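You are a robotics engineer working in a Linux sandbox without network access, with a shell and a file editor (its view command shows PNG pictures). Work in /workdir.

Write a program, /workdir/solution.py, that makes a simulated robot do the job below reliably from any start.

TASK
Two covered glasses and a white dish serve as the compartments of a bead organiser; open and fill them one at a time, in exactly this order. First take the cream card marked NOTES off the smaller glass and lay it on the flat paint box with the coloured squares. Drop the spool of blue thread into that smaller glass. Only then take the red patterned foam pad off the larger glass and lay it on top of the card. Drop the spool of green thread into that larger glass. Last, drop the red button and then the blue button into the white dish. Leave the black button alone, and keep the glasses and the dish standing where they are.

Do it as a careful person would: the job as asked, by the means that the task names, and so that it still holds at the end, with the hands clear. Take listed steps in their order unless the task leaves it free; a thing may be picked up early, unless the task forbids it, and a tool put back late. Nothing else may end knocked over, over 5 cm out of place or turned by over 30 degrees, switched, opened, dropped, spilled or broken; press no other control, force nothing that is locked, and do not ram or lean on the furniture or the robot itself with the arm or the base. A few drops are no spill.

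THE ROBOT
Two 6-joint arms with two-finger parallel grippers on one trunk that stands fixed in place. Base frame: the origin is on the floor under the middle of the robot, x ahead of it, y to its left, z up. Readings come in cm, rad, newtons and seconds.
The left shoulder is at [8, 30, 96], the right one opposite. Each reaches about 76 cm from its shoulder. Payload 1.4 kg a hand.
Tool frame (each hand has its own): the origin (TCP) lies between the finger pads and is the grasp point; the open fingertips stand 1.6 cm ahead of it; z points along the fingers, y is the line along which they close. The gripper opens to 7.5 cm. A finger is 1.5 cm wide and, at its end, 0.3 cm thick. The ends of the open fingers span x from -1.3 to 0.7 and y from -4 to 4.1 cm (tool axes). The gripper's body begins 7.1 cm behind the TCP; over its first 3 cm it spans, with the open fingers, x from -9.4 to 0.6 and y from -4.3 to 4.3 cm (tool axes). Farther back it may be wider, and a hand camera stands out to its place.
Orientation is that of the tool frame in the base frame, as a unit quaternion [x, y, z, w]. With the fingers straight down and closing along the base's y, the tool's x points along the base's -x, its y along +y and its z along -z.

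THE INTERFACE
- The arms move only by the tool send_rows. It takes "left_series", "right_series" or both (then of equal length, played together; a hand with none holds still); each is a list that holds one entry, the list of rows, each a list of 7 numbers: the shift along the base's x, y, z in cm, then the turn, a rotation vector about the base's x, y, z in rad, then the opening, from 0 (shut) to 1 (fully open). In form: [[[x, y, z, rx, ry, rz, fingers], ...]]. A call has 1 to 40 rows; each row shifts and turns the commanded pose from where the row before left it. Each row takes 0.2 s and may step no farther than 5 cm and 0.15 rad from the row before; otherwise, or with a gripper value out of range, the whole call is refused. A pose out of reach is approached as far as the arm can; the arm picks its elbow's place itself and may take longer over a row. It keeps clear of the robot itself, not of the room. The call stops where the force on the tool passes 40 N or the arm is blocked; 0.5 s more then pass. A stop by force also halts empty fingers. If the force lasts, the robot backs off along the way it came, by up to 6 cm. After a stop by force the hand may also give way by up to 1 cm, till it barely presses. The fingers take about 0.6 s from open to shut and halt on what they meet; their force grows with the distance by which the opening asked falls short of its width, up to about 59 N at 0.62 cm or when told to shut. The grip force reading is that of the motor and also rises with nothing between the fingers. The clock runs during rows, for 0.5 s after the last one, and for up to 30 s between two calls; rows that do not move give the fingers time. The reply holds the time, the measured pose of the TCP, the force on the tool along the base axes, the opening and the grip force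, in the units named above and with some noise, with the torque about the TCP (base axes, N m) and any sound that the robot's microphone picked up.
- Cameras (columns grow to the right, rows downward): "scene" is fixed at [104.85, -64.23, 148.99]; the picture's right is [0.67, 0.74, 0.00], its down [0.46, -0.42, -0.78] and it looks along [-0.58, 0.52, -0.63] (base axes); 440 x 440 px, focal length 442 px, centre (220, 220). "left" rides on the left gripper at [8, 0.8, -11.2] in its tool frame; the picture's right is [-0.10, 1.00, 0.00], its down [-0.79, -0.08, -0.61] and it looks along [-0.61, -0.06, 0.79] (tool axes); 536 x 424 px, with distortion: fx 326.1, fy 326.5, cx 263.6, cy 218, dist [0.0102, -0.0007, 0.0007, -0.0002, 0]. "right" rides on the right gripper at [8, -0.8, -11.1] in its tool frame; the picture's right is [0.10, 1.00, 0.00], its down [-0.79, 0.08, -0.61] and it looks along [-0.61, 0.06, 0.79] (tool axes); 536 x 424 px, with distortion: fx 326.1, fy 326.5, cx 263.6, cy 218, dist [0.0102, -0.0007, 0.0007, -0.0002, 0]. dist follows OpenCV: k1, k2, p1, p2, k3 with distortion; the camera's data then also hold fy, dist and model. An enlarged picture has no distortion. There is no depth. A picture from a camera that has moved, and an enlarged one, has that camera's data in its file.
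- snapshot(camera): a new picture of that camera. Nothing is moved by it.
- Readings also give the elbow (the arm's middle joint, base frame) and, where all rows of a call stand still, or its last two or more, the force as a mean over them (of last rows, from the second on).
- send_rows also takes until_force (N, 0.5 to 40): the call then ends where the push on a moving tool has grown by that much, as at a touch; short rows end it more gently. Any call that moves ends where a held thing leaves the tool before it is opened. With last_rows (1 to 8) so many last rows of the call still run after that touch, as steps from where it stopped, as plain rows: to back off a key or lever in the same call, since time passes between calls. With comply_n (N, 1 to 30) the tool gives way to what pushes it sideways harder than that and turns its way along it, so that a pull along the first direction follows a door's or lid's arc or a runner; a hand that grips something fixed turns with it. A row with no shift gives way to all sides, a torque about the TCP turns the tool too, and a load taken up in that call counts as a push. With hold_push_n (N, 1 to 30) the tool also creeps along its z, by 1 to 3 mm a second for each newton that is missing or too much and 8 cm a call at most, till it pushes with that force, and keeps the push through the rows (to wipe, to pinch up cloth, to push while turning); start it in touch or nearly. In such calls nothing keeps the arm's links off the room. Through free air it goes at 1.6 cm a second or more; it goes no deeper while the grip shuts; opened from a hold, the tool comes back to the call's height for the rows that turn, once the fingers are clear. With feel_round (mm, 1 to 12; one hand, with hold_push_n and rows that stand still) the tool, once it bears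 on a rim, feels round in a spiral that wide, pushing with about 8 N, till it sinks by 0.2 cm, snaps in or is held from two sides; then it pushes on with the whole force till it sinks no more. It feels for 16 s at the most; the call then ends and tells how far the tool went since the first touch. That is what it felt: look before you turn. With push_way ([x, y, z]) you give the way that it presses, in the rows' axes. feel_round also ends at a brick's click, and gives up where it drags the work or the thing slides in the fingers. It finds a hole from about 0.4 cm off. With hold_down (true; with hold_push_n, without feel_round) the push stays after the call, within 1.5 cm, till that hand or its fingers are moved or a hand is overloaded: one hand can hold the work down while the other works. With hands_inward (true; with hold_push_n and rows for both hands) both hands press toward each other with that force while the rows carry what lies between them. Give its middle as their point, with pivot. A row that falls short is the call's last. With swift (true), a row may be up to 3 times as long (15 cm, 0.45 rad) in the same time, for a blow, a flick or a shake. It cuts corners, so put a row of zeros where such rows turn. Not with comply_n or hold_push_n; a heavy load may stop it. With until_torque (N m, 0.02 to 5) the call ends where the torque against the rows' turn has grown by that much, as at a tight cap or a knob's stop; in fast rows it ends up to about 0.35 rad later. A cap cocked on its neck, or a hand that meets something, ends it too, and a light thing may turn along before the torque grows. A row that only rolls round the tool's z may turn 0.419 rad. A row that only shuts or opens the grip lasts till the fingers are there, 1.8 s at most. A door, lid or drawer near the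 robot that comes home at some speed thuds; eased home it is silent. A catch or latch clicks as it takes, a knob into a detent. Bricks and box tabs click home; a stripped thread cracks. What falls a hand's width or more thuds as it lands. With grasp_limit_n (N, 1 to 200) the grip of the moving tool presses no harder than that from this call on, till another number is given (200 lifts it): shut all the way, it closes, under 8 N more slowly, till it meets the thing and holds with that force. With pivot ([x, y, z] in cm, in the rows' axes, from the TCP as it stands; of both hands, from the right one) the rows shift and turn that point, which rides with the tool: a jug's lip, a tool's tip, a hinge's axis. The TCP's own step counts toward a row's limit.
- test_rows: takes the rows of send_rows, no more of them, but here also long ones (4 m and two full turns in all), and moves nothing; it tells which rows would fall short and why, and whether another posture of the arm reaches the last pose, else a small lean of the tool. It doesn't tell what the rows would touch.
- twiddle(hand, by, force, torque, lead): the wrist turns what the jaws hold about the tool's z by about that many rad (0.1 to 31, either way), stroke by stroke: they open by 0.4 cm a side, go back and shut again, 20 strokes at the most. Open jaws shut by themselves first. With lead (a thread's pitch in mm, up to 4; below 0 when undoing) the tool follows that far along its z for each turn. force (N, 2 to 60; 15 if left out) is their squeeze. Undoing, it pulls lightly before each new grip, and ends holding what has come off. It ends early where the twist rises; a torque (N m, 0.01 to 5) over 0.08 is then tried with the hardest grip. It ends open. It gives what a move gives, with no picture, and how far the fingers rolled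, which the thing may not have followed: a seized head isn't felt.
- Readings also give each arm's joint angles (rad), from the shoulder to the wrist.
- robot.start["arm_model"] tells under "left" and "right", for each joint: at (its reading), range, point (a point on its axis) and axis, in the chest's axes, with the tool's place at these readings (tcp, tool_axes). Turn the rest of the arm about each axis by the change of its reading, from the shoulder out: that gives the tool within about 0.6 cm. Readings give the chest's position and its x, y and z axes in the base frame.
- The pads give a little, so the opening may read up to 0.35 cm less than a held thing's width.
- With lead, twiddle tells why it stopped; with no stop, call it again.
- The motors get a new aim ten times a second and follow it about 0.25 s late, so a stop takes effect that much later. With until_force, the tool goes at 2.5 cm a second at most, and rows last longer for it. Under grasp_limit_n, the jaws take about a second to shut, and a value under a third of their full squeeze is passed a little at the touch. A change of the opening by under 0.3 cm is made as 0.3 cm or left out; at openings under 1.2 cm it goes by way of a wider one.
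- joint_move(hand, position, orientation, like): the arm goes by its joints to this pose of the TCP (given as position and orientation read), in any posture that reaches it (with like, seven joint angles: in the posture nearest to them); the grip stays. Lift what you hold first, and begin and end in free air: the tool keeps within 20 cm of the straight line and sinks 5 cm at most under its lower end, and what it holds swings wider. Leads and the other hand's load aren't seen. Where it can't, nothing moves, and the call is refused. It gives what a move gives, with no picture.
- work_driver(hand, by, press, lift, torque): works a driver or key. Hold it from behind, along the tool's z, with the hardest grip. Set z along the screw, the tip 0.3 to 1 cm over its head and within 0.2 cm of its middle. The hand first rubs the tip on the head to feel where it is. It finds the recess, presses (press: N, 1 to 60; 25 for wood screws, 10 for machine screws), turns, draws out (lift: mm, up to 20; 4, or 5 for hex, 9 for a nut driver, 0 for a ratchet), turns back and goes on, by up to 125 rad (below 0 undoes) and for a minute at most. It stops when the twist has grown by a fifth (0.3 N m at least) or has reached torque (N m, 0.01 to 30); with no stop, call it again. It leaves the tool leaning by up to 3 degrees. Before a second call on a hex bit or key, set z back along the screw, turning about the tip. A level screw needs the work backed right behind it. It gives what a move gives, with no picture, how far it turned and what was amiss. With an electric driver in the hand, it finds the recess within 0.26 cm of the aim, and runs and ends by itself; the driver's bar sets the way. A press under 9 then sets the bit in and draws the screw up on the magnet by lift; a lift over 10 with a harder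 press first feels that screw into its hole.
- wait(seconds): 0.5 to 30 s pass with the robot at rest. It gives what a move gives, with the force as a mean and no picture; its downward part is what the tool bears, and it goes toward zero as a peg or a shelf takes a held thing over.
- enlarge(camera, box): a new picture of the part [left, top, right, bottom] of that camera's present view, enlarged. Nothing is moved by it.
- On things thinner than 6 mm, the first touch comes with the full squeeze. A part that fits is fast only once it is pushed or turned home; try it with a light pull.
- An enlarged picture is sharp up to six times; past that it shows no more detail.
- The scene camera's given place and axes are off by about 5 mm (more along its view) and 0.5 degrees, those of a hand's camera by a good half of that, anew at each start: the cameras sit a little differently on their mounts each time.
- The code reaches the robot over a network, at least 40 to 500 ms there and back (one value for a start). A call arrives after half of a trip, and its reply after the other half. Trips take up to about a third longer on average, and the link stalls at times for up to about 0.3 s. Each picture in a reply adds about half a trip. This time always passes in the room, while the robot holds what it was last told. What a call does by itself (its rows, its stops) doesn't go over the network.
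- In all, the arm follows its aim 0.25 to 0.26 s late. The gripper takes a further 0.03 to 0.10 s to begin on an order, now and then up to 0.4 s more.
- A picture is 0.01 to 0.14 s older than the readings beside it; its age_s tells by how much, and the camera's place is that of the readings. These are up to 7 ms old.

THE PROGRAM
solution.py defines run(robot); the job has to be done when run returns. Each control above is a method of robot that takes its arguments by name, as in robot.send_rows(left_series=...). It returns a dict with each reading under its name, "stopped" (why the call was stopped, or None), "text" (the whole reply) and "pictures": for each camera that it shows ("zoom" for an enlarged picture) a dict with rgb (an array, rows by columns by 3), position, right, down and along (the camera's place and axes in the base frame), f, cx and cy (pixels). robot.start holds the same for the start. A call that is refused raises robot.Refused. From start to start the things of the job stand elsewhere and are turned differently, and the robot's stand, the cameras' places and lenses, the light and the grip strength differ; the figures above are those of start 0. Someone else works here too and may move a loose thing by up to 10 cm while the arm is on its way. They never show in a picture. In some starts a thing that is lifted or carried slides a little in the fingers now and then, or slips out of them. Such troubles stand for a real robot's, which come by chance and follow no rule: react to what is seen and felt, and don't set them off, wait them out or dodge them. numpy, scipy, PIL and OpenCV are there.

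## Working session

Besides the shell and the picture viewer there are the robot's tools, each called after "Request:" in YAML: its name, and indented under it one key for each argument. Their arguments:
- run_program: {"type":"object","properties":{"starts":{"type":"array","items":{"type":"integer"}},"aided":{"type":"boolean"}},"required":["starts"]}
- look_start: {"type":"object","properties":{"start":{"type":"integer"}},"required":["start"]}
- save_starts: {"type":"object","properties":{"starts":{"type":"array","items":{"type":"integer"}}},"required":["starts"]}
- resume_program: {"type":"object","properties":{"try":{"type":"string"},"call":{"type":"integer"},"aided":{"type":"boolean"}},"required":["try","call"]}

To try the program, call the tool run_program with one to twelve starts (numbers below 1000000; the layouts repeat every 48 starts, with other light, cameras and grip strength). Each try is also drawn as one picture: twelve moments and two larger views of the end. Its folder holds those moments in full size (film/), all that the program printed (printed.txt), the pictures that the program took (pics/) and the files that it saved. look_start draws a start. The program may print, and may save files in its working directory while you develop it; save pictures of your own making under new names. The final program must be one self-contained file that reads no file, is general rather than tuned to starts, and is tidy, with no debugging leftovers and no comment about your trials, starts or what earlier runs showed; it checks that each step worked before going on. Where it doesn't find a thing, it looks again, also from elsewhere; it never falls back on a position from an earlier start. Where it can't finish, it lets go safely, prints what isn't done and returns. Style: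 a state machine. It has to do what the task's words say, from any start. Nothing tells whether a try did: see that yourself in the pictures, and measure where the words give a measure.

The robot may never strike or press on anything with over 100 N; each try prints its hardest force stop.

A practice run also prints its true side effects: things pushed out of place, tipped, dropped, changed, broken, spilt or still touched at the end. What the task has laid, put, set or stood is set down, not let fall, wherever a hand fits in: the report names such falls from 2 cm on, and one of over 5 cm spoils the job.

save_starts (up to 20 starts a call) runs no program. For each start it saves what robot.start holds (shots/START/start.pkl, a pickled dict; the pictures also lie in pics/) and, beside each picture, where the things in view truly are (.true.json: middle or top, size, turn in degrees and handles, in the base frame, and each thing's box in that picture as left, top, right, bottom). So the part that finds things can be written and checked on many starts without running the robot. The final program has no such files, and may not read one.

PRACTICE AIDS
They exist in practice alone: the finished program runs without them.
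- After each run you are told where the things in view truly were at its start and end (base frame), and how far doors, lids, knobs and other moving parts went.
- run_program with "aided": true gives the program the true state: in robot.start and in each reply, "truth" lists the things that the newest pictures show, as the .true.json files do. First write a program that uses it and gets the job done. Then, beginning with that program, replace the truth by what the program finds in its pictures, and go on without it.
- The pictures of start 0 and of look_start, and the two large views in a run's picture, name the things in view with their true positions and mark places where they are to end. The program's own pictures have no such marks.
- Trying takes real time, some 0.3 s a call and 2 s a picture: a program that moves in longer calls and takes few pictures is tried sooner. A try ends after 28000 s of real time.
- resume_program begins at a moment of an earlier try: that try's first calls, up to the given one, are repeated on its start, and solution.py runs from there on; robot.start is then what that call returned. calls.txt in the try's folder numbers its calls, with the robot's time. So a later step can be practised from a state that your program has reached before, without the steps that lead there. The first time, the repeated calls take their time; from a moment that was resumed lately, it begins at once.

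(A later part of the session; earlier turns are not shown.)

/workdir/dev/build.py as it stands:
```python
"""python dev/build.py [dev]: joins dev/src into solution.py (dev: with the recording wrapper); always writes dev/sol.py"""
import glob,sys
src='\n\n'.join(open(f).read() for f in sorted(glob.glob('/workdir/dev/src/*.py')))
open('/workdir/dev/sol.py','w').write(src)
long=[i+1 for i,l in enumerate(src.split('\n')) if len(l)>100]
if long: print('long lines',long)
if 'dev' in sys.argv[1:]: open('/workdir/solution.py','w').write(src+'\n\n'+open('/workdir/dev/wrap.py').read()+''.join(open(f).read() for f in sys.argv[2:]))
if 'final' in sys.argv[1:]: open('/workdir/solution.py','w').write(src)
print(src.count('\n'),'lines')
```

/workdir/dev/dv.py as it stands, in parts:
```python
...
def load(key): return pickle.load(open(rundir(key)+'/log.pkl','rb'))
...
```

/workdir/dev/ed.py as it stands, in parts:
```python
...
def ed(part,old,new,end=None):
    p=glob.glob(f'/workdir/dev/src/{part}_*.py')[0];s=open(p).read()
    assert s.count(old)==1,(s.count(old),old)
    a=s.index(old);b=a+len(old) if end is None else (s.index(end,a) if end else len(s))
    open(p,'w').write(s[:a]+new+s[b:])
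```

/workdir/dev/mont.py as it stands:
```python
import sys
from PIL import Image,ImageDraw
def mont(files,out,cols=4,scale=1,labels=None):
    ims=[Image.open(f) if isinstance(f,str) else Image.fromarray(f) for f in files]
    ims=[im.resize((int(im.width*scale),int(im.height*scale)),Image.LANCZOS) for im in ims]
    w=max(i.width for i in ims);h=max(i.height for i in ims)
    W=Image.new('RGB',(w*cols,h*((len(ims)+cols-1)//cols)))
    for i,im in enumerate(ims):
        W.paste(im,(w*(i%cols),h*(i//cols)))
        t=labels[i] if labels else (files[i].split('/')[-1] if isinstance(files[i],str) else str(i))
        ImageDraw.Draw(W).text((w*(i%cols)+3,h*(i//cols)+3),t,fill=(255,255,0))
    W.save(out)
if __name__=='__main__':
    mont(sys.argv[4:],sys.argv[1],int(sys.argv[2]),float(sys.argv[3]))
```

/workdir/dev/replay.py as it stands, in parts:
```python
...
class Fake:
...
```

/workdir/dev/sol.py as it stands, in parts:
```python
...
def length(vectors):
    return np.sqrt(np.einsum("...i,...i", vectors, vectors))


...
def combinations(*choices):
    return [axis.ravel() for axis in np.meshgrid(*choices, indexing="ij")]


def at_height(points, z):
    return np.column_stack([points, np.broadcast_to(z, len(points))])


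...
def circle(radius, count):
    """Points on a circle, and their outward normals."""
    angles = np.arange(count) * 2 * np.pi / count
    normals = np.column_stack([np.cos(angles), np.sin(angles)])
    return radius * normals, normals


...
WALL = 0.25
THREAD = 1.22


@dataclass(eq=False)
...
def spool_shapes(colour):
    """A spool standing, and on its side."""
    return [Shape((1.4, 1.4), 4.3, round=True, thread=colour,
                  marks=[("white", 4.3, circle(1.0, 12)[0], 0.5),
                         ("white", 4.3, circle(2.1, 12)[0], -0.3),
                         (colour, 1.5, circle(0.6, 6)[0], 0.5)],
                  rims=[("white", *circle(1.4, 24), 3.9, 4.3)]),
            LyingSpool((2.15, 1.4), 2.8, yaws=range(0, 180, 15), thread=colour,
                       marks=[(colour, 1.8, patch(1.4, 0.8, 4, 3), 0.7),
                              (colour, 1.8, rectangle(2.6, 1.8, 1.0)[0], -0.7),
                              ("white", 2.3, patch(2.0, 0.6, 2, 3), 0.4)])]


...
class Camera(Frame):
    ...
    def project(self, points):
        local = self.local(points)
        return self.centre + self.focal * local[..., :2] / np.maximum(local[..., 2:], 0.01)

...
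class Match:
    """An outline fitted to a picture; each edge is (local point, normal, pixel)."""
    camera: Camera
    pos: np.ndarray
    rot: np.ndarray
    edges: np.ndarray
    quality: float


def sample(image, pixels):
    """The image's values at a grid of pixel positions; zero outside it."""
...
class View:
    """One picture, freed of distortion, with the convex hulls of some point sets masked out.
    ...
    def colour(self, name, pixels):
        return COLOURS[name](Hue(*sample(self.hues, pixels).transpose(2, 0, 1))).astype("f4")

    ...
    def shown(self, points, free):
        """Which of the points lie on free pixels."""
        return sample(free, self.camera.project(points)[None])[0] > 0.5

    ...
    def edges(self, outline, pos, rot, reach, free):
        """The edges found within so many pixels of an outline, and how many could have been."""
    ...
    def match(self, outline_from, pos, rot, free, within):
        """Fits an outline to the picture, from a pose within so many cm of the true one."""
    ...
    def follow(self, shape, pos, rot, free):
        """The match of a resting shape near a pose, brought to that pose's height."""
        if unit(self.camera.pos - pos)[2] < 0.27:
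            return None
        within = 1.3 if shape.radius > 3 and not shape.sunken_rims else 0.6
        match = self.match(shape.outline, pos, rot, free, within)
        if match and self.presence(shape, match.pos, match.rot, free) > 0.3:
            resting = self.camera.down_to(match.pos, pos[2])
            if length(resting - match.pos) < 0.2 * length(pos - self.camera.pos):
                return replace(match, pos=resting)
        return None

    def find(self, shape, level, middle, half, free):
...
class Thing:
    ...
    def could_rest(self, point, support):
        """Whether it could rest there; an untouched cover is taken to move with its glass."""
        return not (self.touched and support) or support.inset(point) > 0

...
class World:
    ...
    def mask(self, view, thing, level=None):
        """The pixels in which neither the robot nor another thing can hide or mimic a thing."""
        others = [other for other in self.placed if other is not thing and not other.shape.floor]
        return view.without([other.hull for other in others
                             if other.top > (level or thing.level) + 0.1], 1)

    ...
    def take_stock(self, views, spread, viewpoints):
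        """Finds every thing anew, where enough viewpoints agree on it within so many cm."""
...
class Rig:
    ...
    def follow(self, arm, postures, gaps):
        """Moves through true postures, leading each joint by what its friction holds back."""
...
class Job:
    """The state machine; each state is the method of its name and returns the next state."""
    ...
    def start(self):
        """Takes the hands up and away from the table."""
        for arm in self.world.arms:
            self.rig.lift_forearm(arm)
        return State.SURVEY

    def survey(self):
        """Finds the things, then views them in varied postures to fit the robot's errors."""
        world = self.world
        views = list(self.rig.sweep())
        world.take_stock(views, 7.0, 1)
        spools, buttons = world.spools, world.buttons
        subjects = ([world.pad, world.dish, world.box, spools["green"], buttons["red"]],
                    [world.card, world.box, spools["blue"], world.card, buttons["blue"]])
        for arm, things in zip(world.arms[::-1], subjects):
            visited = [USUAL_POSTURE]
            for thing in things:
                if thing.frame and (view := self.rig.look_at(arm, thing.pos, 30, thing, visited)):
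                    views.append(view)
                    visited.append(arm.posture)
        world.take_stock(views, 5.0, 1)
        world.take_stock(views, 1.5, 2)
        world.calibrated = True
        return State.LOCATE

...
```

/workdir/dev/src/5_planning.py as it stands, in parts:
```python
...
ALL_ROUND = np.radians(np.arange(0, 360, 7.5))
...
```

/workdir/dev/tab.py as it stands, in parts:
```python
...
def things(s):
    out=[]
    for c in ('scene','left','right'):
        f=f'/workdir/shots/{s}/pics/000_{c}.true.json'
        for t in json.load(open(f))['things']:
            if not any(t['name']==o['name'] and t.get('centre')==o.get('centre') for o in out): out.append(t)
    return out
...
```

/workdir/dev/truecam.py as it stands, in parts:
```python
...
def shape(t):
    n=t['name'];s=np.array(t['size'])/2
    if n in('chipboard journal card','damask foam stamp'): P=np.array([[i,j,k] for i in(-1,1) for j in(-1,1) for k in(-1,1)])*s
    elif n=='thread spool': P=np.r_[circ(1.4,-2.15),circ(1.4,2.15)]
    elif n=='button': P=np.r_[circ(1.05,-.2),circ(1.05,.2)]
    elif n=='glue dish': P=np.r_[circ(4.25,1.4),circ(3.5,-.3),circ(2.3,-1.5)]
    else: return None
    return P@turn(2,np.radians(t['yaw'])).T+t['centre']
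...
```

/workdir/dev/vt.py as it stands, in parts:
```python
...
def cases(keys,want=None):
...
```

```bash
cd /workdir && cat dev/src/4_*.py
```

```text
# ---------------------------------------------------------------------------------------------
# The model of the arms, the cameras and the things
# ---------------------------------------------------------------------------------------------

class Stance:
    """The tool's frame at the moment of a picture, with that moment's own play in the joints."""

    def __init__(self, arm):
        self.arm, self.reading, self.gap = arm, arm.reading, arm.gap
        self.terms = error_terms(self.reading)
        self.play = Unknowns(np.radians([0.15, 0.18, 0.18, 0.22, 0.2, 0.2]))

    def update(self):
        arm = self.arm
        posture = self.reading + arm.joint_errors(self.terms) + self.play.value
        self.pos, self.rot, points, axes = linkage(arm.base, posture)
        joints = hinge_twists(points, axes)
        self.twists = {arm.shift: np.eye(6, 3), self.play: joints,
                       arm.bend: np.hstack([joints * term for term in self.terms])}


def error_terms(reading):
    """What a joint's error is made of: a constant, its angle, and the hand's weight on it."""
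    pos, _, points, axes = linkage(np.zeros(3), reading)
    levers = (np.cross((pos + 2 * points[-1]) / 3 - points, -UP) * axes).sum(1)
    return np.array([np.ones(6), reading - USUAL_POSTURE, levers / [40, 40, 30, 12, 6, 3]])


def camera_pose(picture):
    return (np.array(picture["position"], float),
            from_axes(picture["right"], picture["down"], picture["along"]))


class Arm:
    """One arm: its readings, its fitted errors, what it was last told and what it holds."""

    def __init__(self, name, start):
        self.name, self.side = name, 1 if name == "left" else -1
        self.read(start)
        offset, rot = linkage(np.zeros(3), self.reading)[:2]
        pos = np.array(start[name + "_position"])
        self.nominal_base = pos - offset
        self.mount = relative((pos, rot), camera_pose(start["pictures"][name]))
        self.mount_error = Unknowns([0.3] * 3 + [0.006] * 3)
        self.shift = Unknowns([1.5, 0.7, 0.7])
        self.bend = Unknowns(np.radians([[0.6, 0.9, 1.5, 3.0, 2.0, 2.2], [0.8] * 6, [0.5] * 6]))
        self.stance = Stance(self)
        self.command, self.opening = self.reading, FULL_GAP
        self.load = self.hold = None

    def read(self, reply):
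        angles = np.delete(reply[self.name + "_joint angles"], 2)
        signs = [-self.side, 1, 1, 1, self.side, -self.side]
        self.reading = (angles - [0, 0, np.pi / 2, 0, np.pi / 2, 0]) * signs
        self.gap = reply[self.name + "_finger_gap"]

    def joint_errors(self, terms):
        return (terms * self.bend.value.reshape(terms.shape)).sum(0)

    def error_at(self, reading):
        """True less read joint angles; the play last seen still counts in nearby postures."""
        nearness = np.exp(-length(reading - self.stance.reading) ** 2)
        return self.joint_errors(error_terms(reading)) + nearness * self.stance.play.value

    def reading_for(self, posture):
        return posture - self.error_at(posture - self.error_at(posture))

    @property
    def base(self):
        return self.nominal_base + self.shift.value

    @property
    def posture(self):
        return self.reading + self.error_at(self.reading)

    @property
    def pose(self):
        return linkage(self.base, self.posture)[:2]

    def take(self, thing, hold):
        """Notes that the hand holds a thing, with that pose in the tool frame."""
        self.load, self.hold = thing, hold
        thing.frame = thing.support = None

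    def let_go(self):
        """Notes that the load has left the hand, and gives the pose that it had."""
        pose = compose(self.pose, self.hold)
        self.load.last_place = np.append(pose[0][:2], TABLE)
        self.load = self.hold = None
        return pose

    def balls(self):
        """Centres and radii of balls that outline the arm and the hand behind the fingers."""
        pos, rot, points, axes = linkage(self.base, self.posture)
        centres, radii = link_balls(points, axes)
        return (np.vstack([centres, place(pos, rot, HAND_BALLS[:, :3])]),
                np.append(radii, HAND_BALLS[:, 3]))

    def hand_hulls(self):
        """Sets of points whose convex hulls are the fingers, their slide and the load."""
        parts = [finger_points(self.gap, -1), finger_points(self.gap, 1), SLIDE_POINTS]
        if self.load:
            parts.append(place(*self.hold, self.load.shape.hull))
        return [place(*self.pose, part) for part in parts]


class Thing:
    """A thing of the job and the shapes in which it may rest; it has a frame while it rests."""

    def __init__(self, name, *shapes, support=None):
        self.name, self.shapes, self.shape, self.support = name, shapes, shapes[0], support
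        self.frame = self.last_place = None
        self.tried = []             # the orientations in which the fingers have come to it

    @property
    def touched(self):
        return bool(self.tried)

    def level_on(self, support):
        """The height of its underside: on the table, or on or in a support."""
        if not support:
            return TABLE
        if support.shape.floor and not self.shape.flat:
            return support.level + support.shape.floor
        return support.top

    @property
    def level(self):
        return self.level_on(self.support)

    @property
    def top(self):
        return self.level + self.shape.height

    @property
    def pos(self):
        return self.frame.pos

    @property
    def pose(self):
        return self.frame.pos, self.frame.rot

    @property
    def yaw(self):
        return heading(self.frame.rot[:, 0])

    @property
    def hull(self):
        return place(*self.pose, self.shape.hull)

    def put(self, pos, rot):
        """Starts a new estimate of where the thing rests."""
        stacked = self.support and self.level < TABLE + 5
        spread = [20, 20] + ([0.3, 0.05, 0.05] if stacked else [0.03, 0.003, 0.003])
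        yaw, yaw_spread = (0.0, 0.001) if self.shape.round else (heading(rot[:, 0]), 1.0)
        self.frame = Frame((np.append(pos[:2], self.level), turn(2, yaw)),
                           Unknowns(spread + [yaw_spread]))
        self.last_place = self.pos

    def inset(self, point):
        """How far inside this thing's footprint a point lies; negative outside it."""
        local = ((point - self.pos) @ self.frame.rot)[:2]
        return np.min(self.shape.half - (length(local) if self.shape.round else np.abs(local)))

    def could_rest(self, point, support):
        """Whether it could rest there; an untouched cover is taken to move with its glass."""
        return not (self.touched and support) or support.inset(point) > 0

    def facing(self, match):
        """The match in this thing's own frame; a rectangle may be matched half a turn round."""
        if self.shape.round or match.rot[:, 0] @ self.frame.rot[:, 0] > 0:
            return match
        return replace(match, edges=match.edges * [-1, -1, 1, 1, 1, 1, 1])

    def offset(self, match):
        """About how many cm the match lies from the estimate, across the line of sight."""
        errors, slopes = match.camera.misfit(self.facing(match).edges, *self.pose)
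        return np.percentile(np.abs(errors) / length(slopes[:, :3]), 80)


class World:
    """All that is known, and the sightings that it is fitted to."""

    def __init__(self, start):
        self.arms = [Arm(name, start) for name in HANDS]
        self.scene_error = Unknowns([0.45] * 3 + [0.007] * 3)
        self.small_glass = Thing("smaller glass", glass_shape(3.5, 8.0))
        self.large_glass = Thing("larger glass", glass_shape(4.0, 9.2))
        self.card = Thing("card", CARD, support=self.small_glass)
        self.pad = Thing("foam pad", PAD, support=self.large_glass)
        self.box = Thing("paint box", PAINT_BOX)
        self.dish = Thing("white dish", DISH)
        self.spools = {colour: Thing(f"{colour} spool", *spool_shapes(colour))
                       for colour in ("blue", "green")}
        self.buttons = {colour: Thing(f"{colour} button", button_shape(colour))
                        for colour in ("red", "blue", "black")}
        self.things = [self.pad, self.card, self.box, self.dish, *self.spools.values(),
                       *self.buttons.values(), self.small_glass, self.large_glass]
        self.sightings = []
        self.calibrated = False

    @property
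    def placed(self):
        return [thing for thing in self.things if thing.frame]

    def covered(self, thing):
        return any(cover.support is thing for cover in (self.card, self.pad))

    def other(self, arm):
        return self.arms[1 - self.arms.index(arm)]

    def view(self, picture, arm=None):
        """The view of a picture from an arm's camera or the scene's, with the robot masked out."""
        camera = (Camera(picture, arm.mount, arm.mount_error, Stance(arm)) if arm
                  else Camera(picture, camera_pose(picture), self.scene_error))
        disc = at_height(circle(1.0, 12)[0], 0.0) @ camera.rot.T
        hulls = [hull for each in self.arms for hull in each.hand_hulls()]
        hulls += [centre + radius * disc for each in self.arms
                  for centre, radius in zip(*each.balls()) if camera.local(centre)[2] > 2 * radius]
        return View(picture, camera, hulls, 10 if arm else 2, 0.5 if self.calibrated else 2.0)

    def mask(self, view, thing, level=None):
        """The pixels in which neither the robot nor another thing can hide or mimic a thing."""
        others = [other for other in self.placed if other is not thing and not other.shape.floor]
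        return view.without([other.hull for other in others
                             if other.top > (level or thing.level) + 0.1], 1)

    def fit(self, tolerance):
        """Refits all unknowns, narrowing the misfit allowed a sighting from so many pixels."""
        frames = list(dict.fromkeys(frame for subject, match in self.sightings
                                    for frame in (subject, match.camera)))
        if not frames:
            return
        blocks = list(dict.fromkeys(block for frame in frames for block in frame.twists))
        spread = np.concatenate([block.spread for block in blocks])
        ends = np.cumsum([len(block.spread) for block in blocks])
        slots = dict(zip(blocks, np.split(np.arange(len(spread)), ends)))
        for scale in np.geomspace(tolerance, 3, 2 + int(np.log2(tolerance / 3))):
            matrix = np.diag(1 / spread ** 2)
            gradient = np.concatenate([block.value for block in blocks]) / spread ** 2
            for subject, match in self.sightings:
                twists = {block: -twist for block, twist in match.camera.twists.items()}
                for block, twist in subject.twists.items():
                    twists[block] = twists.get(block, 0) + twist
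                errors, slopes = match.camera.misfit(match.edges, subject.pos, subject.rot)
                shared = np.column_stack([0.04 * slopes[:, :3], 0.3 + 0.04 * length(slopes[:, :3])])
                noise = np.diag((0.4 + 0.02 * length(slopes[:, :3])) ** 2) + shared @ shared.T
                jacobian = slopes @ np.hstack(list(twists.values()))
                weighted = np.linalg.solve(noise, jacobian).T
                weighted /= (1 + np.mean(errors ** 2) / scale ** 2) ** 3
                used = np.concatenate([slots[block] for block in twists])
                matrix[np.ix_(used, used)] += weighted @ jacobian
                gradient[used] += weighted @ errors
            step = np.linalg.solve(matrix, gradient)
            for block in blocks:
                block.value -= step[slots[block]]
            for frame in frames:
                frame.update()

    def take_stock(self, views, spread, viewpoints):
        """Finds every thing anew, where enough viewpoints agree on it within so many cm."""
        self.sightings = []
        for thing in self.things:
            thing.frame = None
        for view in views:
            view.camera.update()
            if view.camera.carrier:
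                self.sight_fingers(view)
        for thing in self.things:
            if self.covered(thing):
                continue
            found = [view.find(thing.shape, thing.level, WORK_MIDDLE, WORK_HALF,
                               self.mask(view, thing)) for view in views]
            groups = [[other for other in found if other and length(other.pos - match.pos) < spread]
                      for match in found if match]
            groups = [group for group in groups
                      if len({match.camera.carrier for match in group}) >= viewpoints]
            if groups:
                group = max(groups, key=lambda each: sum(match.quality ** 2 for match in each))
                best = max(group, key=lambda match: match.quality)
                thing.put(best.pos, best.rot)
                self.sightings += [(thing.frame, thing.facing(match)) for match in group]
        self.fit(20 * spread)
        self.place_glasses()

    def sight_fingers(self, view):
        """Notes where a hand's camera sees its own fingers, which ties it to the tool."""
        tool = view.camera.carrier
        match = view.match(lambda eye: finger_outline(tool.gap), tool.pos, tool.rot,
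                           np.ones_like(view.free), 0.8)
        if match:
            self.sightings.append((tool, match))

    def place_glasses(self):
        """A glass stands under the middle of its cover until a finger has come to that."""
        for cover in (self.card, self.pad):
            if cover.frame and not cover.touched:
                cover.support.put(*cover.pose)

    def track(self, view, thing, wanted):
        """The thing's match in a view, where it was or where it has been moved to, or None."""
        free = self.mask(view, thing)
        shown = view.shown(thing.hull, free).mean()
        match = view.follow(thing.shape, *thing.pose, free) if shown > 0.3 else None
        if not match and (shown > 0.7 or wanted):
            match = view.find(thing.shape, thing.level, thing.pos[:2], 13.0, free)
        if match and thing.offset(match) > (0.6 if thing.touched else 1.4):
            if (match.quality < (0.3 if wanted else 0.55)
                    or not thing.could_rest(match.pos, thing.support)):
                return None
            thing.put(match.pos, match.rot)
        return match

    def observe(self, view, wanted):
        """Refits the model to what a view shows, and tells whether the wanted thing is in that."""
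        matches = {thing: match for thing in self.placed if not self.covered(thing)
                   and (match := self.track(view, thing, thing is wanted))}
        self.note(matches)
        if wanted in matches and wanted.offset(matches[wanted]) > 0.5:
            wanted.put(matches[wanted].pos, matches[wanted].rot)
            self.note({wanted: matches[wanted]})
        if matches and view.camera.carrier:
            view.camera.carrier.arm.stance = view.camera.carrier
        return wanted in matches

    def note(self, matches):
        self.sightings += [(thing.frame, thing.facing(match)) for thing, match in matches.items()]
        self.fit(30)
        self.place_glasses()

    def discover(self, view, thing):
        """Seeks a thing all over a view, in each of its shapes and on whatever may bear it."""
        places = [(None if thing.touched else thing.support, WORK_MIDDLE, WORK_HALF)]
        places += [(other, other.pos[:2], other.shape.radius) for other in self.placed
                   if thing.touched and other is not thing and other.shape.radius > 3]
        finds = []
        for (support, *area), shape in itertools.product(places, thing.shapes):
            level = thing.level_on(support)
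            match = view.find(shape, level, *area, self.mask(view, thing, level))
            if match and match.quality > 0.4 and thing.could_rest(match.pos, support):
                finds.append((match.quality + 0.2 * bool(support), shape, support, match))
        if finds:
            _, thing.shape, thing.support, match = max(finds, key=lambda find: find[0])
            thing.put(match.pos, match.rot)
        return bool(finds)

    def shows_inside(self, view, item, vessel):
        """Whether a view from above shows a spool or a button in a vessel."""
        shape = item.shapes[0]
        middle = vessel.pos + (vessel.shape.floor + shape.height / 2) * UP
        return view.area_of(shape, middle, vessel.shape.radius - 0.5) > 1.7 * shape.radius ** 2
```

```bash
cd /workdir/dev && sed -n 30,100p dv.py | cut -c1-220; cat wrap.py | cut -c1-220; ls
```

```text
    return sorted(glob.glob(f'/workdir/runs/{key}' if '_' in str(key) else f'/workdir/runs/*_start{key}'))[-1]
def load(key): return pickle.load(open(rundir(key)+'/log.pkl','rb'))
def full(r): return dict(r,pictures={c:dict(p,rgb=cv2.imdecode(p['rgb'],1)) for c,p in r['pictures'].items()})
def pic(r): return list(full(r)['pictures'].values())[0]
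# ---- dev wrapper
import pickle as _pk, time as _tm, traceback as _tb
np.set_printoptions(precision=2, suppress=True, linewidth=170)
_WATCH = False; _HOOKS = []
class _Rec:
    def __init__(s, r): s.r = r; s.start = r.start; s.Refused = r.Refused; s.log = []; s.keep('start', {}, r.start); s.last = r.start
    def keep(s, n, k, r):
        r = dict(r); r['pictures'] = {c: dict(p, rgb=cv2.imencode('.png', p['rgb'])[1]) for c, p in r.get('pictures', {}).items()}; s.log.append((n, k, r))
    def __getattr__(s, n):
        def f(**k):
            r = getattr(s.r, n)(**k); s.keep(n, k, r)
            if 't' in r and 'left_position' in r: s.last = r
            odd = [l for l in r['text'].split('\n') if l and not l.startswith(('t:', 'left', 'right', 'chest', 'truth'))]
            if n == 'send_rows' and (odd or r['stopped']): print('   #%d' % (len(s.log) - 1), r['stopped'], odd)
            return r
        return f
def run(robot):
    rec = _Rec(robot); job = Job(rec); w = job.world; count = [0]
    def traced(name, f):
        def g():
            count[0] += 1
            if count[0] > 400: raise RuntimeError('too many states')
            a = job.arm
            print('#%d t=%.0f %s' % (len(rec.log) - 1, rec.last['t'], name.upper()), job.steps[0][0].name if job.steps else '', *((a.name, a.pose[0], 'gap', a.gap, rec.last[a.name + '_finger_force']) if a else ()))
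            job.state_name = name
            out = f()
            if name == 'survey':
                flush()
                print('   ', {t.name: (t.pos[:2].round(1).tolist(), sum(f is t.frame for f, m in w.sightings)) for t in w.placed})
                for a in w.arms: print('   ', a.shift.value, np.degrees(a.bend.value[:6]), a.mount_error.value[:3])
            return out
        return g
    for st in State:
        if hasattr(job, st.name.lower()): setattr(job, st.name.lower(), traced(st.name.lower(), getattr(job, st.name.lower())))
    cases = []; pending = []; init = View.__init__
    def vinit(v, picture, camera, hulls, margin, *a, **k):
        init(v, picture, camera, hulls, margin, *a, **k); pending.append(dict(i=len(rec.log) - 1, cam=camera, hulls=hulls, margin=margin, state=job.state_name, step=job.steps and [t.name for t in job.steps[0]]))
    View.__init__ = vinit
    def flush():
        for c in pending:
            cam = c.pop('cam'); cam.update(); cases.append(dict(c, pose=(cam.pos, cam.rot), things={t.name: (t.pos, t.frame.rot, t.support and t.support.name) for t in w.placed}))
        pending.clear()
    obs = w.observe
    def observe(view, *a, **k):
        fr = {t: t.frame for t in w.things}; c = view.camera.carrier; p = c and c.pos.copy()
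        ok = obs(view, *a, **k); seen = [t for t in w.placed if any(f is t.frame and m.camera is view.camera for f, m in w.sightings)]
        print('   #%d saw' % (len(rec.log) - 1), [t.name for t in seen], 'corr', c and c.pos - p, *['MOVED %s %s' % (t.name, t.pos - (fr[t].pos if fr[t] else 0)) for t in seen if t.frame is not fr[t]])
        flush()
        return ok
    w.observe = observe
    area = View.area_of
    def area_of(v, *a):
        x = area(v, *a); print('   area %.1f' % x); return x
    View.area_of = area_of
    disc = w.discover
    def discover(view, t):
        r = disc(view, t); print('   #%d DISCOVER' % (len(rec.log) - 1), t.name, r and (t.pos, type(t.shape).__name__, t.support and t.support.name)); return r
    w.discover = discover
    glide = job.rig.glide
    def watched(arm, *stages, **k):
        glide(arm, *stages, **k)
        print('   #%d glide err' % (len(rec.log) - 1), arm.pose[0] - stages[-1].pos, 'tilt %.0f' % np.degrees(np.arcsin(-np.clip(stages[-1].rot[2, 2], -1, 1))), 'F', rec.last[arm.name + '_ft_force'], 'gap', arm.gap)
        if _WATCH and _WATCH(job): job.rig.zoom(arm.pose[0], 13)
    job.rig.glide = watched
    for f in _HOOKS: f(job, rec)
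    try: job.run()
    except Exception: print(_tb.format_exc())
    print('END t=%.0f calls %d cpu %.0f' % (rec.last['t'], len(rec.log), _tm.process_time()))
    View.__init__ = init; View.area_of = area; flush(); _pk.dump(cases, open('cases.pkl', 'wb'))
    _pk.dump(rec.log, open('log.pkl', 'wb'))
    print('\n' * 3000)
build.py
calls.py
dv.py
e1.py
e2.py
e3.py
ed.py
explib.py
gaps.py
kin.py
kin2.py
lay.py
mont.py
poses.pkl
replay.py
show.py
sight.pkl
slid.py
slide.py
sol.py
src
sum.py
t1.py
t10.py
t11.py
t12.py
t13.py
t14.py
t15.py
t16.py
t17.py
t2.py
t3.py
t4.py
t5.py
t6.py
t7.py
t8.py
t9.py
tab.py
truecam.py
util.py
vis0.py
vt.py
w1.py
wrap.py
x_drop.py
x_dropc.py
x_edge.py
x_relay.py
x_slide.py
```

```bash
cd /workdir && cat dev/src/6_*.py
```

```text
# ---------------------------------------------------------------------------------------------
# Moving and looking
# ---------------------------------------------------------------------------------------------

FRICTION_LAG = np.radians([0.2, 0.65, 0.48, 0.28, 0.36, 0.3])
PARKED = {hand: np.array([outward, -0.35, 0.45, 1.2, 0.0, 0.0])
          for hand, outward in zip(HANDS, (0.35, -0.35))}
BRISK, CAREFUL, GENTLE = (3.6, 0.12), (2.4, 0.09), (0.8, 0.05)     # cm and rad a row
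MOST_ROWS = 40
LIGHT_GRIP, FIRM_GRIP = 9, 25                                       # newtons
EMPTY_GAP = 0.06


class Setback(Exception):
    """Something did not go as planned."""


def eased(poses, pace):
    """Fractional indices into a path, one a row, that start and end slowly and keep a pace."""
    pos, rot = poses
    rows = np.maximum(length(np.diff(pos, axis=0)) / pace[0],
                      length(to_rotvec(rot[1:] @ inverse(rot[:-1]))) / pace[1])
    rows = np.append(0, np.cumsum(rows + 1e-6))
    count = int(rows[-1]) + 3
    speeds = np.minimum(np.minimum(np.arange(count), np.arange(count)[::-1]) + 1, 3)
    return np.interp(np.cumsum(speeds) / speeds.sum() * rows[-1], rows, np.arange(len(rows)))


def between(values, indices):
    """The rows of an array at fractional indices."""
    return np.apply_along_axis(lambda each: np.interp(indices, np.arange(len(each)), each), 0,
                               np.asarray(values, float))


class Rig:
    """Sends the robot its orders and keeps the world's model up with the replies."""

    def __init__(self, robot, world):
        self.robot, self.world = robot, world

    def send(self, arm, commands, gaps, **settings):
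        """Plays joint commands as rows; an arm that is stopped starts afresh from where it is."""
        for first in range(0, len(commands), MOST_ROWS):
            part = slice(first, first + MOST_ROWS)
            pos, rot = linkage(arm.nominal_base, np.vstack([arm.command, commands[part]]))[:2]
            shifts, turns = np.diff(pos, axis=0), to_rotvec(rot[1:] @ inverse(rot[:-1]))
            rows = np.column_stack([shifts / np.maximum(1, length(shifts) / 4.99)[:, None],
                                    turns / np.maximum(1, length(turns) / 0.149)[:, None],
                                    np.clip(np.divide(gaps[part], FULL_GAP), 0, 1)])
            try:
                reply = self.robot.send_rows(**{arm.name + "_series": [rows.tolist()]}, **settings)
            except self.robot.Refused as refusal:
                raise Setback(refusal) from refusal
            for each in self.world.arms:
                each.read(reply)
            short = reply["stopped"] or "out of reach" in reply["text"]
            arm.command, arm.opening = arm.reading if short else commands[part][-1], gaps[part][-1]
            if arm.load and arm.gap < EMPTY_GAP:
                arm.let_go()
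                raise Setback("the load slipped out of the fingers")
            if short:
                raise Setback(reply["stopped"] or "a pose was out of reach")

    def follow(self, arm, postures, gaps):
        """Moves through true postures, leading each joint by what its friction holds back."""
        readings = np.array([arm.reading_for(posture) for posture in postures])
        leads = [arm.command - arm.reading]
        for step in np.diff(np.vstack([arm.reading, readings]), axis=0):
            leads.append(np.clip(leads[-1] + 4 * step, -FRICTION_LAG, FRICTION_LAG))
        commands = readings + leads[1:]
        self.send(arm, np.vstack([commands, commands[-1]]), np.append(gaps, gaps[-1]))

    def settle(self, arm, stage, tolerance=0.22):
        """Corrects what is left of the tool's distance from a stage."""
        target = arm.reading_for(solve_posture(arm.base, stage.pos, stage.rot))
        for _ in range(3):
            if length(arm.pose[0] - stage.pos) < tolerance:
                return
            error, lead = target - arm.reading, arm.command - arm.reading
            onward = error * lead > 0
            lead = np.where(onward, np.clip(np.abs(lead), 0.7 * FRICTION_LAG, 3 * FRICTION_LAG),
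                            0.7 * FRICTION_LAG) * np.clip(error / 0.002, -1, 1)
            self.send(arm, np.tile(target + lead, (2, 1)), [arm.opening] * 2)

    def travel(self, arm, posture, gap=FULL_GAP):
        """Goes to a posture by a clear route; an empty hand takes the gap on the way."""
        path = Planner(self.world, arm).route(posture, arm.gap if arm.load else max(gap, arm.gap))
        if path is None:
            raise Setback("no clear route")
        indices = eased(linkage(arm.base, path)[:2], CAREFUL if arm.load else BRISK)
        gaps = np.linspace(arm.opening, 0.0 if arm.load else gap, len(indices))
        self.follow(arm, between(path, indices), gaps)

    def glide(self, arm, *stages):
        """Goes slowly through some stages in straight lines."""
        (pos, rot), postures, gaps = arm.pose, [arm.posture], [arm.opening]
        shares = np.linspace(0.05, 1, 20)[:, None]
        for stage in stages:
            rots = from_rotvec(shares * to_rotvec(stage.rot @ rot.T)) @ rot
            postures.extend(solve_posture(arm.base, pos + shares * (stage.pos - pos), rots))
            gaps.extend(gaps[-1] + shares[:, 0] * ((0.0 if arm.load else stage.gap) - gaps[-1]))
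            pos, rot = stage.pos, stage.rot
        if np.isnan(postures).any():
            raise Setback("a pose was out of reach")
        indices = eased(linkage(arm.base, postures)[:2], GENTLE)
        self.follow(arm, between(postures, indices), between(gaps, indices))

    def set_gap(self, arm, gap, **settings):
        self.send(arm, np.tile(arm.command, (2, 1)), [gap] * 2, **settings)

    def parked(self, arm):
        return length(PARKED[arm.name] - arm.posture) < 0.15

    def park(self, arm):
        if not self.parked(arm):
            self.travel(arm, PARKED[arm.name])

    def lift_forearm(self, arm):
        """Raises a hand nearly straight up from the pose that it starts in."""
        shares = np.linspace(0.06, 0.35, 6)[:, None]
        self.follow(arm, arm.posture + shares * [0, 0, -1, 0.5, 0, 0], [FULL_GAP] * len(shares))

    def snap(self, arm):
        return self.world.view(self.robot.snapshot(camera=arm.name)["pictures"][arm.name], arm)

    def zoom(self, point, radius):
        """An enlarged view from the scene camera round a point; None if that is out of sight."""
        picture = self.robot.start["pictures"]["scene"]
        camera = Camera(picture, camera_pose(picture), self.world.scene_error)
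        size = np.array(picture["rgb"].shape[1::-1])
        half = int(min(radius * camera.focal / length(point - camera.pos), size.min() / 2))
        middle = np.clip(camera.project(point), half, size - half).astype(int)
        if np.abs(middle - camera.project(point)).max() > 1.3 * half:
            return None
        box = np.append(middle - half, middle + half).tolist()
        return self.world.view(self.robot.enlarge(camera="scene", box=box)["pictures"]["zoom"])

    def look_at(self, arm, point, distance, subject=None, unlike=()):
        """A view of a point from an arm's camera, in a posture unlike some others, or None."""
        def effort(postures):
            novelty = length(postures[:, None] - unlike).min(1) if len(unlike) else 0
            return length(postures - arm.posture) - 4 * novelty

        self.park(self.world.other(arm))
        planner = Planner(self.world, arm)
        way = planner.best(looks(self.world, arm, point, distance, subject), effort)
        if not way or planner.route(way.posture, way.stages[0].gap) is None:
            return None
        self.travel(arm, way.posture)
        return self.snap(arm)

    def close_ups(self, point, distance, subject, count):
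        """Up to so many different views of a point, from the working hand if it can give them."""
        arms = sorted(self.world.arms, key=lambda arm: (self.parked(arm), length(arm.base - point)))
        for arm in [arm for arm in arms if arm.load] or arms:
            visited = []
            while len(visited) < count and (
                    view := self.look_at(arm, point, distance, subject, visited)):
                visited.append(arm.posture)
                yield view
            if visited:
                return

    def sweep(self):
        """Views of the whole table, from the scene camera and then from each hand."""
        for arm in self.world.arms:
            self.park(arm)
        middle = np.append(WORK_MIDDLE, TABLE)
        zooms = (self.zoom(middle + [0, y, 3], 26) for y in range(-50, 51, 25))
        snaps = (self.look_at(arm, middle + [x, arm.side * y, 0], 40)
                 for arm in self.world.arms for x, y in ((-4, 40), (4, 15)))
        return filter(None, itertools.chain(zooms, snaps))
```

```bash
cd /workdir/dev && cat replay.py; cat vt.py | cut -c1-220; ls ../runs | wc -l; ls ../runs | cut -c1-3 | sort | uniq -c
```

```text
"""replays logged replies through the run's own program (with the present wrapper)"""
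from dv import *
import io,contextlib,shutil
class Fake:
    class Refused(Exception): pass
    def __init__(s,L): s.L=L;s.i=0;s.start=full(L[0][2])
    def __getattr__(s,n):
        def f(**k):
            s.i+=1;assert s.L[s.i][0]==n,(s.i,n,s.L[s.i][0]);return full(s.L[s.i][2])
        return f
def module(key):
    import types;m=types.ModuleType('rp');sys.modules['rp']=m
    exec(open(rundir(key)+'/solution.py').read().split('# ---- dev wrapper')[0]+open('/workdir/dev/wrap.py').read(),m.__dict__);return m
if __name__=='__main__':
  os.makedirs('/tmp/rp',exist_ok=True);os.chdir('/tmp/rp')
  for key in sys.argv[1:]:
    o=io.StringIO()
    with contextlib.redirect_stdout(o): module(key).run(Fake(load(key)))
    print(key,[l for l in o.getvalue().split('\n') if l][-2:]);shutil.copy('cases.pkl',rundir(key))
"""vision test set helpers"""
from dv import *
SH=lambda n:{'card':sol.CARD,'foam pad':sol.PAD,'paint box':sol.PAINT_BOX,'white dish':sol.DISH}.get(n) or (spool_shape(n.split()[0]) if 'spool' in n else button_shape(n.split()[0]) if 'button' in n else glass_shape(3.5,
def cases(keys,want=None):
    for key in keys:
        L=load(key);w=World(full(L[0][2]));by={t.name:t for t in w.things}
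        for c in pickle.load(open(rundir(key)+'/cases.pkl','rb')):
            if want and not want(c): continue
            p=pic(L[c['i']][2]);cam=Camera(p,c['pose'],Unknowns([1]*6))
            for t in w.things: t.frame=None
            for n,(pos,rot,sup) in c['things'].items():
                by[n].support=sup and by[sup];by[n].frame=Frame((pos,rot),Unknowns([1]*6))
            v=View(p,cam,c['hulls'],c['margin'],.5);v.tag=f"{key.split('start')[-1]}:{c['i']}";v.case=c
            yield w,v
def crop(v,t,im=None,size=240,m=1.25):
    u=v.camera.project(t.hull);c=(u.min(0)+u.max(0))/2;h=max(np.ptp(u,axis=0).max()/2*m,15);k=size/2/h
    M=np.array([[k,0,size/2-k*c[0]],[0,k,size/2-k*c[1]]])
    im=(255*(v.image/255.)**.75).astype('u1') if im is None else im
    return cv2.warpAffine(im,M,(size,size),flags=cv2.INTER_LINEAR),lambda p:p*k+M[:,2]
def dots(im,P,col):
    for u in P:
        if abs(u).max()<3000: cv2.circle(im,tuple(np.rint(u).astype(int).tolist()),1,col,-1)
R9=['009_start%d'%i for i in (0,1,3,5,7,13,25,43)]
94
      1 004
      4 005
      1 006
      1 007
      1 008
      8 009
     12 010
     12 011
     12 012
     12 013
      1 014
      8 015
      3 016
      4 017
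      1 018
      1 019
     12 020
```

```bash
cd /workdir/dev && cat > t20.py <<'EOF'
from replay import *
key=sys.argv[1]
job=Job(Fake(load(key)));w=job.world
find=View.find
def f(v,shape,*a):
    m=find(v,shape,*a)
    if shape.thread and m:
        eye=v.camera.pos-m.pos
        print('  ',shape.thread,'hand' if v.camera.carrier else 'scene',m.pos,'q %.2f'%m.quality,'side %.2f'%(length(eye[:2])/eye[2]),'thread edges',int((m.edges[:,2]<3).sum()))
    return m
View.find=f
ts=w.take_stock
def t(*a):
    print('take_stock',a[1:]);ts(*a);print({c:s.frame and s.pos for c,s in w.spools.items()})
w.take_stock=t
job.start();job.survey()
EOF
(ulimit -v 3500000; timeout 300 python t20.py 020_start2025)
```

```text
take_stock (7.0, 1)
   blue scene [34.75 -7.14 80.  ] q 0.24 side 0.78 thread edges 0
   blue scene [34.78 -7.1  80.  ] q 0.24 side 0.78 thread edges 0
   blue scene [34.83 -7.06 80.  ] q 0.25 side 0.78 thread edges 0
   blue hand [38.57 47.78 80.  ] q 0.42 side 0.20 thread edges 0
   blue hand [35.9  -5.77 80.  ] q 0.48 side 0.26 thread edges 0
   green scene [34.76 -6.94 80.  ] q 0.24 side 0.78 thread edges 4
   green hand [38.57 47.78 80.  ] q 0.41 side 0.20 thread edges 0
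{'blue': array([37.39, -6.38, 80.  ]), 'green': array([40.15, 48.13, 80.  ])}
take_stock (5.0, 1)
   blue scene [37.24 -6.34 80.  ] q 0.24 side 0.78 thread edges 0
   blue scene [37.29 -6.31 80.  ] q 0.24 side 0.78 thread edges 0
   blue hand [40.1  48.07 80.  ] q 0.42 side 0.24 thread edges 0
   blue hand [37.39 -6.43 80.  ] q 0.47 side 0.18 thread edges 0
   blue hand [39.97 47.37 80.  ] q 0.47 side 0.12 thread edges 0
   blue hand [37.53 -7.2  80.  ] q 0.45 side 0.16 thread edges 0
   blue hand [40.05 48.32 80.  ] q 0.51 side 0.26 thread edges 0
   green scene [37.35 -6.23 80.  ] q 0.80 side 0.78 thread edges 7
   green scene [37.35 -6.22 80.  ] q 0.80 side 0.78 thread edges 7
   green scene [37.36 -6.23 80.  ] q 0.80 side 0.78 thread edges 7
   green hand [37.39 -6.43 80.  ] q 0.48 side 0.18 thread edges 0
   green hand [37.53 -7.2  80.  ] q 0.45 side 0.16 thread edges 0
{'blue': array([39.79, 47.95, 80.  ]), 'green': array([36.94, -6.8 , 80.  ])}
take_stock (1.5, 2)
   blue scene [36.78 -6.75 80.  ] q 0.24 side 0.78 thread edges 0
   blue scene [36.86 -6.73 80.  ] q 0.24 side 0.78 thread edges 0
   blue scene [36.88 -6.72 80.  ] q 0.25 side 0.78 thread edges 0
   blue hand [39.74 47.87 80.  ] q 0.42 side 0.24 thread edges 0
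   blue hand [36.96 -6.84 80.  ] q 0.47 side 0.19 thread edges 0
   blue hand [39.79 47.98 80.  ] q 0.48 side 0.13 thread edges 0
   blue hand [36.92 -6.81 80.  ] q 0.45 side 0.16 thread edges 0
   green hand [39.74 47.87 80.  ] q 0.41 side 0.24 thread edges 0
   green hand [39.79 47.98 80.  ] q 0.48 side 0.13 thread edges 0
   green hand [39.79 47.91 80.  ] q 0.45 side 0.25 thread edges 0
{'blue': array([36.77, -6.76, 79.99]), 'green': array([39.66, 48.03, 80.  ])}
```

```bash
cd /workdir/dev && grep -n "def looks" -A32 src/5_planning.py; cat > t21.py <<'EOF'
from vt import *
keys=[os.path.basename(d) for p in sys.argv[2:] for d in sorted(glob.glob('/workdir/runs/%s*'%p)) if os.path.exists(d+'/cases.pkl')]
out=[]
for key in keys:
    for w,v in cases([key],lambda c:c['state']=='survey' or (c['step'] and 'spool' in c['step'][0] and c['state'] in('approach','grasp','locate'))):
        for c,t in w.spools.items():
            if not t.frame or t.support: continue
            free=w.mask(v,t)
            if v.shown(t.hull,free).mean()<.5: continue
            m=v.follow(t.shape,*t.pose,free)
            if not m: continue
            eye=v.camera.pos-m.pos
            px=v.camera.project(m.pos+at_height(circle(1.0,24)[0],1.2))[None]
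            r={k:float(v.colour(k,px).mean()) for k in('blue','green')}
            out.append((key,v.case['i'],c,v.case['state'],length(eye[:2])/eye[2],length(eye),r[c],r['green' if c=='blue' else 'blue']))
pickle.dump(out,open(sys.argv[1],'wb'))
EOF
nproc; (ulimit -v 3500000; timeout 560 python t21.py /tmp/th_a.pkl 020 012 & timeout 560 python t21.py /tmp/th_b.pkl 013 011; wait); ls -la /tmp/th_*
```

```text
74:def looks(world, arm, point, distance, subject=None):
75-    """Poses from which the hand's camera sees a point past the fingertips and other things."""
76-    bearing, dip, roll, scale = combinations(ALL_ROUND[::4], np.radians([82, 66, 50]),
77-                                             ALL_ROUND[::4], (1.0, 1.35))
78-    sight = turn(2, bearing) @ turn(1, dip) @ turn(0, roll)
79-    rot = sight @ TOOL_AHEAD @ turn(1, SIGHT_PAST_FINGERS)
80-    eyes = point - (distance * scale)[:, None] * sight[..., 0]
81-    stage = Stage(eyes - rot @ arm.mount[0], rot, arm.gap if arm.load else FULL_GAP, bool(arm.load))
82-    cost = 4 * ramp(dip, 1.3, 0.5) + 3 * scale + obscured(world, eyes, point, subject)
83-    return Options([stage], cost, arm.load, arm.hold, room=3.0)
84-
85-
86-def grips(world, arm, item):
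87-    """The kinds of grip that suit a thing as it rests."""
88-    if not item.shape.flat:
89-        return [top_grips(world, arm, item, spare) for spare in (2.4, 1.4, 0.8)]
90-    on_glass = item.level > TABLE + 5
91-    return [pinches(item, side, offset) for side in (1, -1) for offset in (0.0, -2.2, 2.2)
92-            if on_glass]
93-
94-
95-def pinches(cover, side, aside):
96-    """Ways to take a cover by its faces where it overhangs its glass."""
97-    skew, offset, tilt = combinations(ALL_ROUND, aside + np.array([-0.7, 0.0, 0.7]),
98-                                      np.radians([0, 6, 12, 18, 24, 30]))
99-    shape, reach = cover.shape, cover.support.shape.radius + 0.6
100-    back = np.sqrt(reach ** 2 - np.maximum(np.abs(offset) - 0.7, 0) ** 2)
101-    tip = rotate(turn(2, skew), at_height(np.column_stack([-back, offset]), shape.height / 2))
102-    tip[:, :2] += relative(cover.pose, cover.support.pose)[0][:2]
103-    face = place(tip, turn(2, skew), at_height(patch(1.45, 0.55, 30, 3) - [1.5, 0], 0.0))
104-    overlap = 3.0 * (shape.distance(face) < 0).mean(1)
105-    cost = (6 * ramp(overlap, 2.3, 0.9) ** 2 + 1.5 * np.abs(np.sin(2 * skew))
106-            + 0.25 * np.abs(offset) + 14 * tilt ** 2 + np.where(overlap < 0.9, np.inf, 0))
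2
-rw-r--r-- 1 agent agent 28003 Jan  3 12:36 /tmp/th_a.pkl
-rw-r--r-- 1 agent agent 28674 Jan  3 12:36 /tmp/th_b.pkl
```

```bash
cd /workdir/dev && cat > t22.py <<'EOF'
import pickle,numpy as np
R=pickle.load(open('/tmp/th_a.pkl','rb'))+pickle.load(open('/tmp/th_b.pkl','rb'))
print(len(R),len({r[0] for r in R}))
print('other colour shows:',[(r[0],r[1],r[2],round(r[4],2),round(r[6],2),round(r[7],2)) for r in R if r[7]>0.02])
G=[r for r in R if r[0]!='020_start2025']
for c in('blue','green'):
  for a,b in((0,.15),(.15,.2),(.2,.25),(.25,.3),(.3,.4),(.4,.5),(.5,.7),(.7,1),(1,9)):
    x=[r[6] for r in G if r[2]==c and a<=r[4]<b]
    if x: print(c,a,b,len(x),np.percentile(x,[0,5,25,50,100]).round(2))
best={}
for r in G:
    if r[3]=='survey': best[r[0],r[2]]=max(best.get((r[0],r[2]),0),r[6])
print(sorted((round(v,2),k) for k,v in best.items())[:10])
best={}
for r in G: best[r[0],r[2]]=max(best.get((r[0],r[2]),0),r[6])
print(len(best),sorted((round(v,2),k) for k,v in best.items())[:5])
print('approach/grasp',np.percentile([r[6] for r in G if r[3] in('approach','grasp')],[0,2,5,10,25,50]).round(2),np.percentile([r[4] for r in G if r[3] in('approach','grasp')],[0,2,5,10,25,50]).round(2))
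EOF
python t22.py
```

```text
764 48
other colour shows: [('020_start2025', 5, 'blue', np.float64(0.78), 0.0, 0.78), ('020_start2025', 6, 'blue', np.float64(0.78), 0.0, 0.78), ('020_start2025', 7, 'blue', np.float64(0.78), 0.0, 0.76), ('020_start2025', 8, 'green', np.float64(0.28), 0.0, 0.19), ('020_start2025', 9, 'green', np.float64(0.28), 0.0, 0.09), ('020_start2025', 11, 'green', np.float64(0.24), 0.0, 0.09), ('020_start2025', 18, 'blue', np.float64(0.19), 0.0, 0.06), ('020_start2025', 36, 'green', np.float64(0.25), 0.0, 0.24), ('020_start2025', 59, 'blue', np.float64(0.38), 0.0, 0.39), ('020_start2025', 61, 'blue', np.float64(0.47), 0.0, 0.52), ('020_start2025', 104, 'green', np.float64(0.39), 0.0, 0.47), ('020_start2025', 106, 'green', np.float64(0.46), 0.0, 0.58)]
blue 0 0.15 15 [0. 0. 0. 0. 0.]
blue 0.15 0.2 12 [0. 0. 0. 0. 0.]
blue 0.2 0.25 10 [0.   0.   0.04 0.09 0.23]
blue 0.25 0.3 9 [0.03 0.03 0.09 0.27 0.43]
blue 0.3 0.4 20 [0.12 0.17 0.3  0.36 0.5 ]
blue 0.4 0.5 58 [0.21 0.35 0.46 0.52 0.62]
blue 0.5 0.7 68 [0.05 0.43 0.54 0.62 0.79]
blue 0.7 1 113 [0.   0.49 0.75 0.88 1.  ]
blue 1 9 70 [0.21 0.74 1.   1.   1.  ]
green 0 0.15 19 [0. 0. 0. 0. 0.]
green 0.15 0.2 15 [0.   0.   0.   0.   0.06]
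green 0.2 0.25 9 [0.04 0.04 0.05 0.07 0.16]
green 0.25 0.3 15 [0.07 0.07 0.13 0.17 0.29]
green 0.3 0.4 34 [0.13 0.17 0.28 0.33 0.49]
green 0.4 0.5 75 [0.29 0.34 0.41 0.46 0.6 ]
green 0.5 0.7 85 [0.17 0.38 0.54 0.58 0.73]
green 0.7 1 84 [0.   0.5  0.79 0.84 1.  ]
green 1 9 39 [0.69 0.97 1.   1.   1.  ]
[(0.31, ('012_start1029', 'blue')), (0.4, ('011_start9', 'green')), (0.53, ('020_start2016', 'green')), (0.54, ('013_start1042', 'green')), (0.55, ('011_start9', 'blue')), (0.6, ('013_start1049', 'green')), (0.6, ('020_start2019', 'green')), (0.63, ('012_start1030', 'green')), (0.66, ('011_start37', 'blue')), (0.67, ('012_start1032', 'green'))]
94 [(0.45, ('012_start1031', 'green')), (0.53, ('020_start2016', 'green')), (0.56, ('013_start1042', 'green')), (0.58, ('011_start9', 'blue')), (0.58, ('012_start1029', 'blue'))]
approach/grasp [0.   0.   0.16 0.33 0.48 0.55] [0.17 0.23 0.3  0.37 0.46 0.51]
```

```bash
cd /workdir/dev && cat ed.py && cat > /tmp/e.py <<'EOF'
import sys;sys.path.insert(0,'/workdir/dev')
from ed import ed
ed(2,'''THREAD = 1.22
''','''THREAD = 1.22
THREAD_RING = (1.2, circle(1.0, 16)[0])     # the height and the points of a ring inside the thread
''')
ed(2,'''(colour, 1.5, circle(0.6, 6)[0], 0.5)],''','''(colour, *THREAD_RING, 0.5)],''')
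ed(3,'''    """An outline fitted to a picture; each edge is (local point, normal, pixel)."""
''','''    """An outline fitted to a picture; each edge is (local point, normal, pixel).

    telling: whether it can be of no other thing; spools differ only where their thread shows.
    """
''')
ed(3,'''    quality: float

''','''    quality: float
    telling: bool = True

''')
ed(3,'''                return replace(match, pos=resting)
        return None
''','''                return replace(match, pos=resting,
                               telling=not shape.thread or self.shows_thread(shape, match.pos))
        return None

    def shows_thread(self, shape, pos):
        height, points = THREAD_RING
        pixels = self.camera.project(pos + at_height(points, height))
        return self.colour(shape.thread, pixels[None]).mean() > 0.1
''')
ed(4,'''    def take_stock(self, views, spread, viewpoints):
        """Finds every thing anew, where enough viewpoints agree on it within so many cm."""
''','''    def take_stock(self, views, spread, strict=False):
        """Finds every thing anew, where the views agree on it best within so many cm.

        strict: a thing has to show from two viewpoints, and unmistakably from one of them.
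        """
''')
ed(4,'''                      for match in found if match]
            groups = [group for group in groups
                      if len({match.camera.carrier for match in group}) >= viewpoints]
''','''                      for match in found if match and (match.telling or not strict)]
            groups = [group for group in groups
                      if len({match.camera.carrier for match in group}) > 1 or not strict]
''')
ed(4,'''            if (match.quality < (0.3 if wanted else 0.55)
''','''            if (match.quality < (0.3 if wanted else 0.55) or not match.telling
''')
ed(4,'''            if match and match.quality > 0.4 and thing.could_rest(match.pos, support):
''','''            if (match and match.telling and match.quality > 0.4
                    and thing.could_rest(match.pos, support)):
''')
ed(5,'''    """Poses from which the hand's camera sees a point past the fingertips and other things."""
    bearing, dip, roll, scale = combinations(ALL_ROUND[::4], np.radians([82, 66, 50]),
                                             ALL_ROUND[::4], (1.0, 1.35))
''','''    """Poses from which the hand's camera sees a point past the fingertips and other things.

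    A spool is viewed at a slant, as its flange hides the thread from above.
    """
    dips = np.radians([62, 50] if subject and subject.shape.thread else [82, 66, 50])
    bearing, dip, roll, scale = combinations(ALL_ROUND[::4], dips, ALL_ROUND[::4], (1.0, 1.35))
''')
ed(7,'world.take_stock(views, 7.0, 1)','world.take_stock(views, 7.0)')
ed(7,'''        world.take_stock(views, 5.0, 1)
        world.take_stock(views, 1.5, 2)''','''        world.take_stock(views, 5.0)
        world.take_stock(views, 1.5, strict=True)''')
EOF
python /tmp/e.py && python build.py && grep -n "def obscured" -A14 src/5_planning.py
```

```text
"""ed(part, old, new): exact replacement in dev/src"""
import glob
def ed(part,old,new,end=None):
    p=glob.glob(f'/workdir/dev/src/{part}_*.py')[0];s=open(p).read()
    assert s.count(old)==1,(s.count(old),old)
    a=s.index(old);b=a+len(old) if end is None else (s.index(end,a) if end else len(s))
    open(p,'w').write(s[:a]+new+s[b:])
1824 lines
63:def obscured(world, eyes, point, subject):
64-    """The cost of having tall things near the lines of sight from some eyes to a point."""
65-    lines = point + np.arange(1.0, 15.0)[:, None] * unit(eyes - point)[:, None]
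66-    cost = np.zeros(len(eyes))
67-    for thing in world.placed:
68-        if thing is not subject and thing.top > point[2] + 3:
69-            gap = thing.shape.distance((lines - thing.pos) @ thing.frame.rot).min(1)
70-            cost += (4 if thing.shape.floor else 10) * ramp(gap, 2.5, 0)
71-    return cost
72-
73-
74-def looks(world, arm, point, distance, subject=None):
75-    """Poses from which the hand's camera sees a point past the fingertips and other things.
76-
77-    A spool is viewed at a slant, as its flange hides the thread from above.
```

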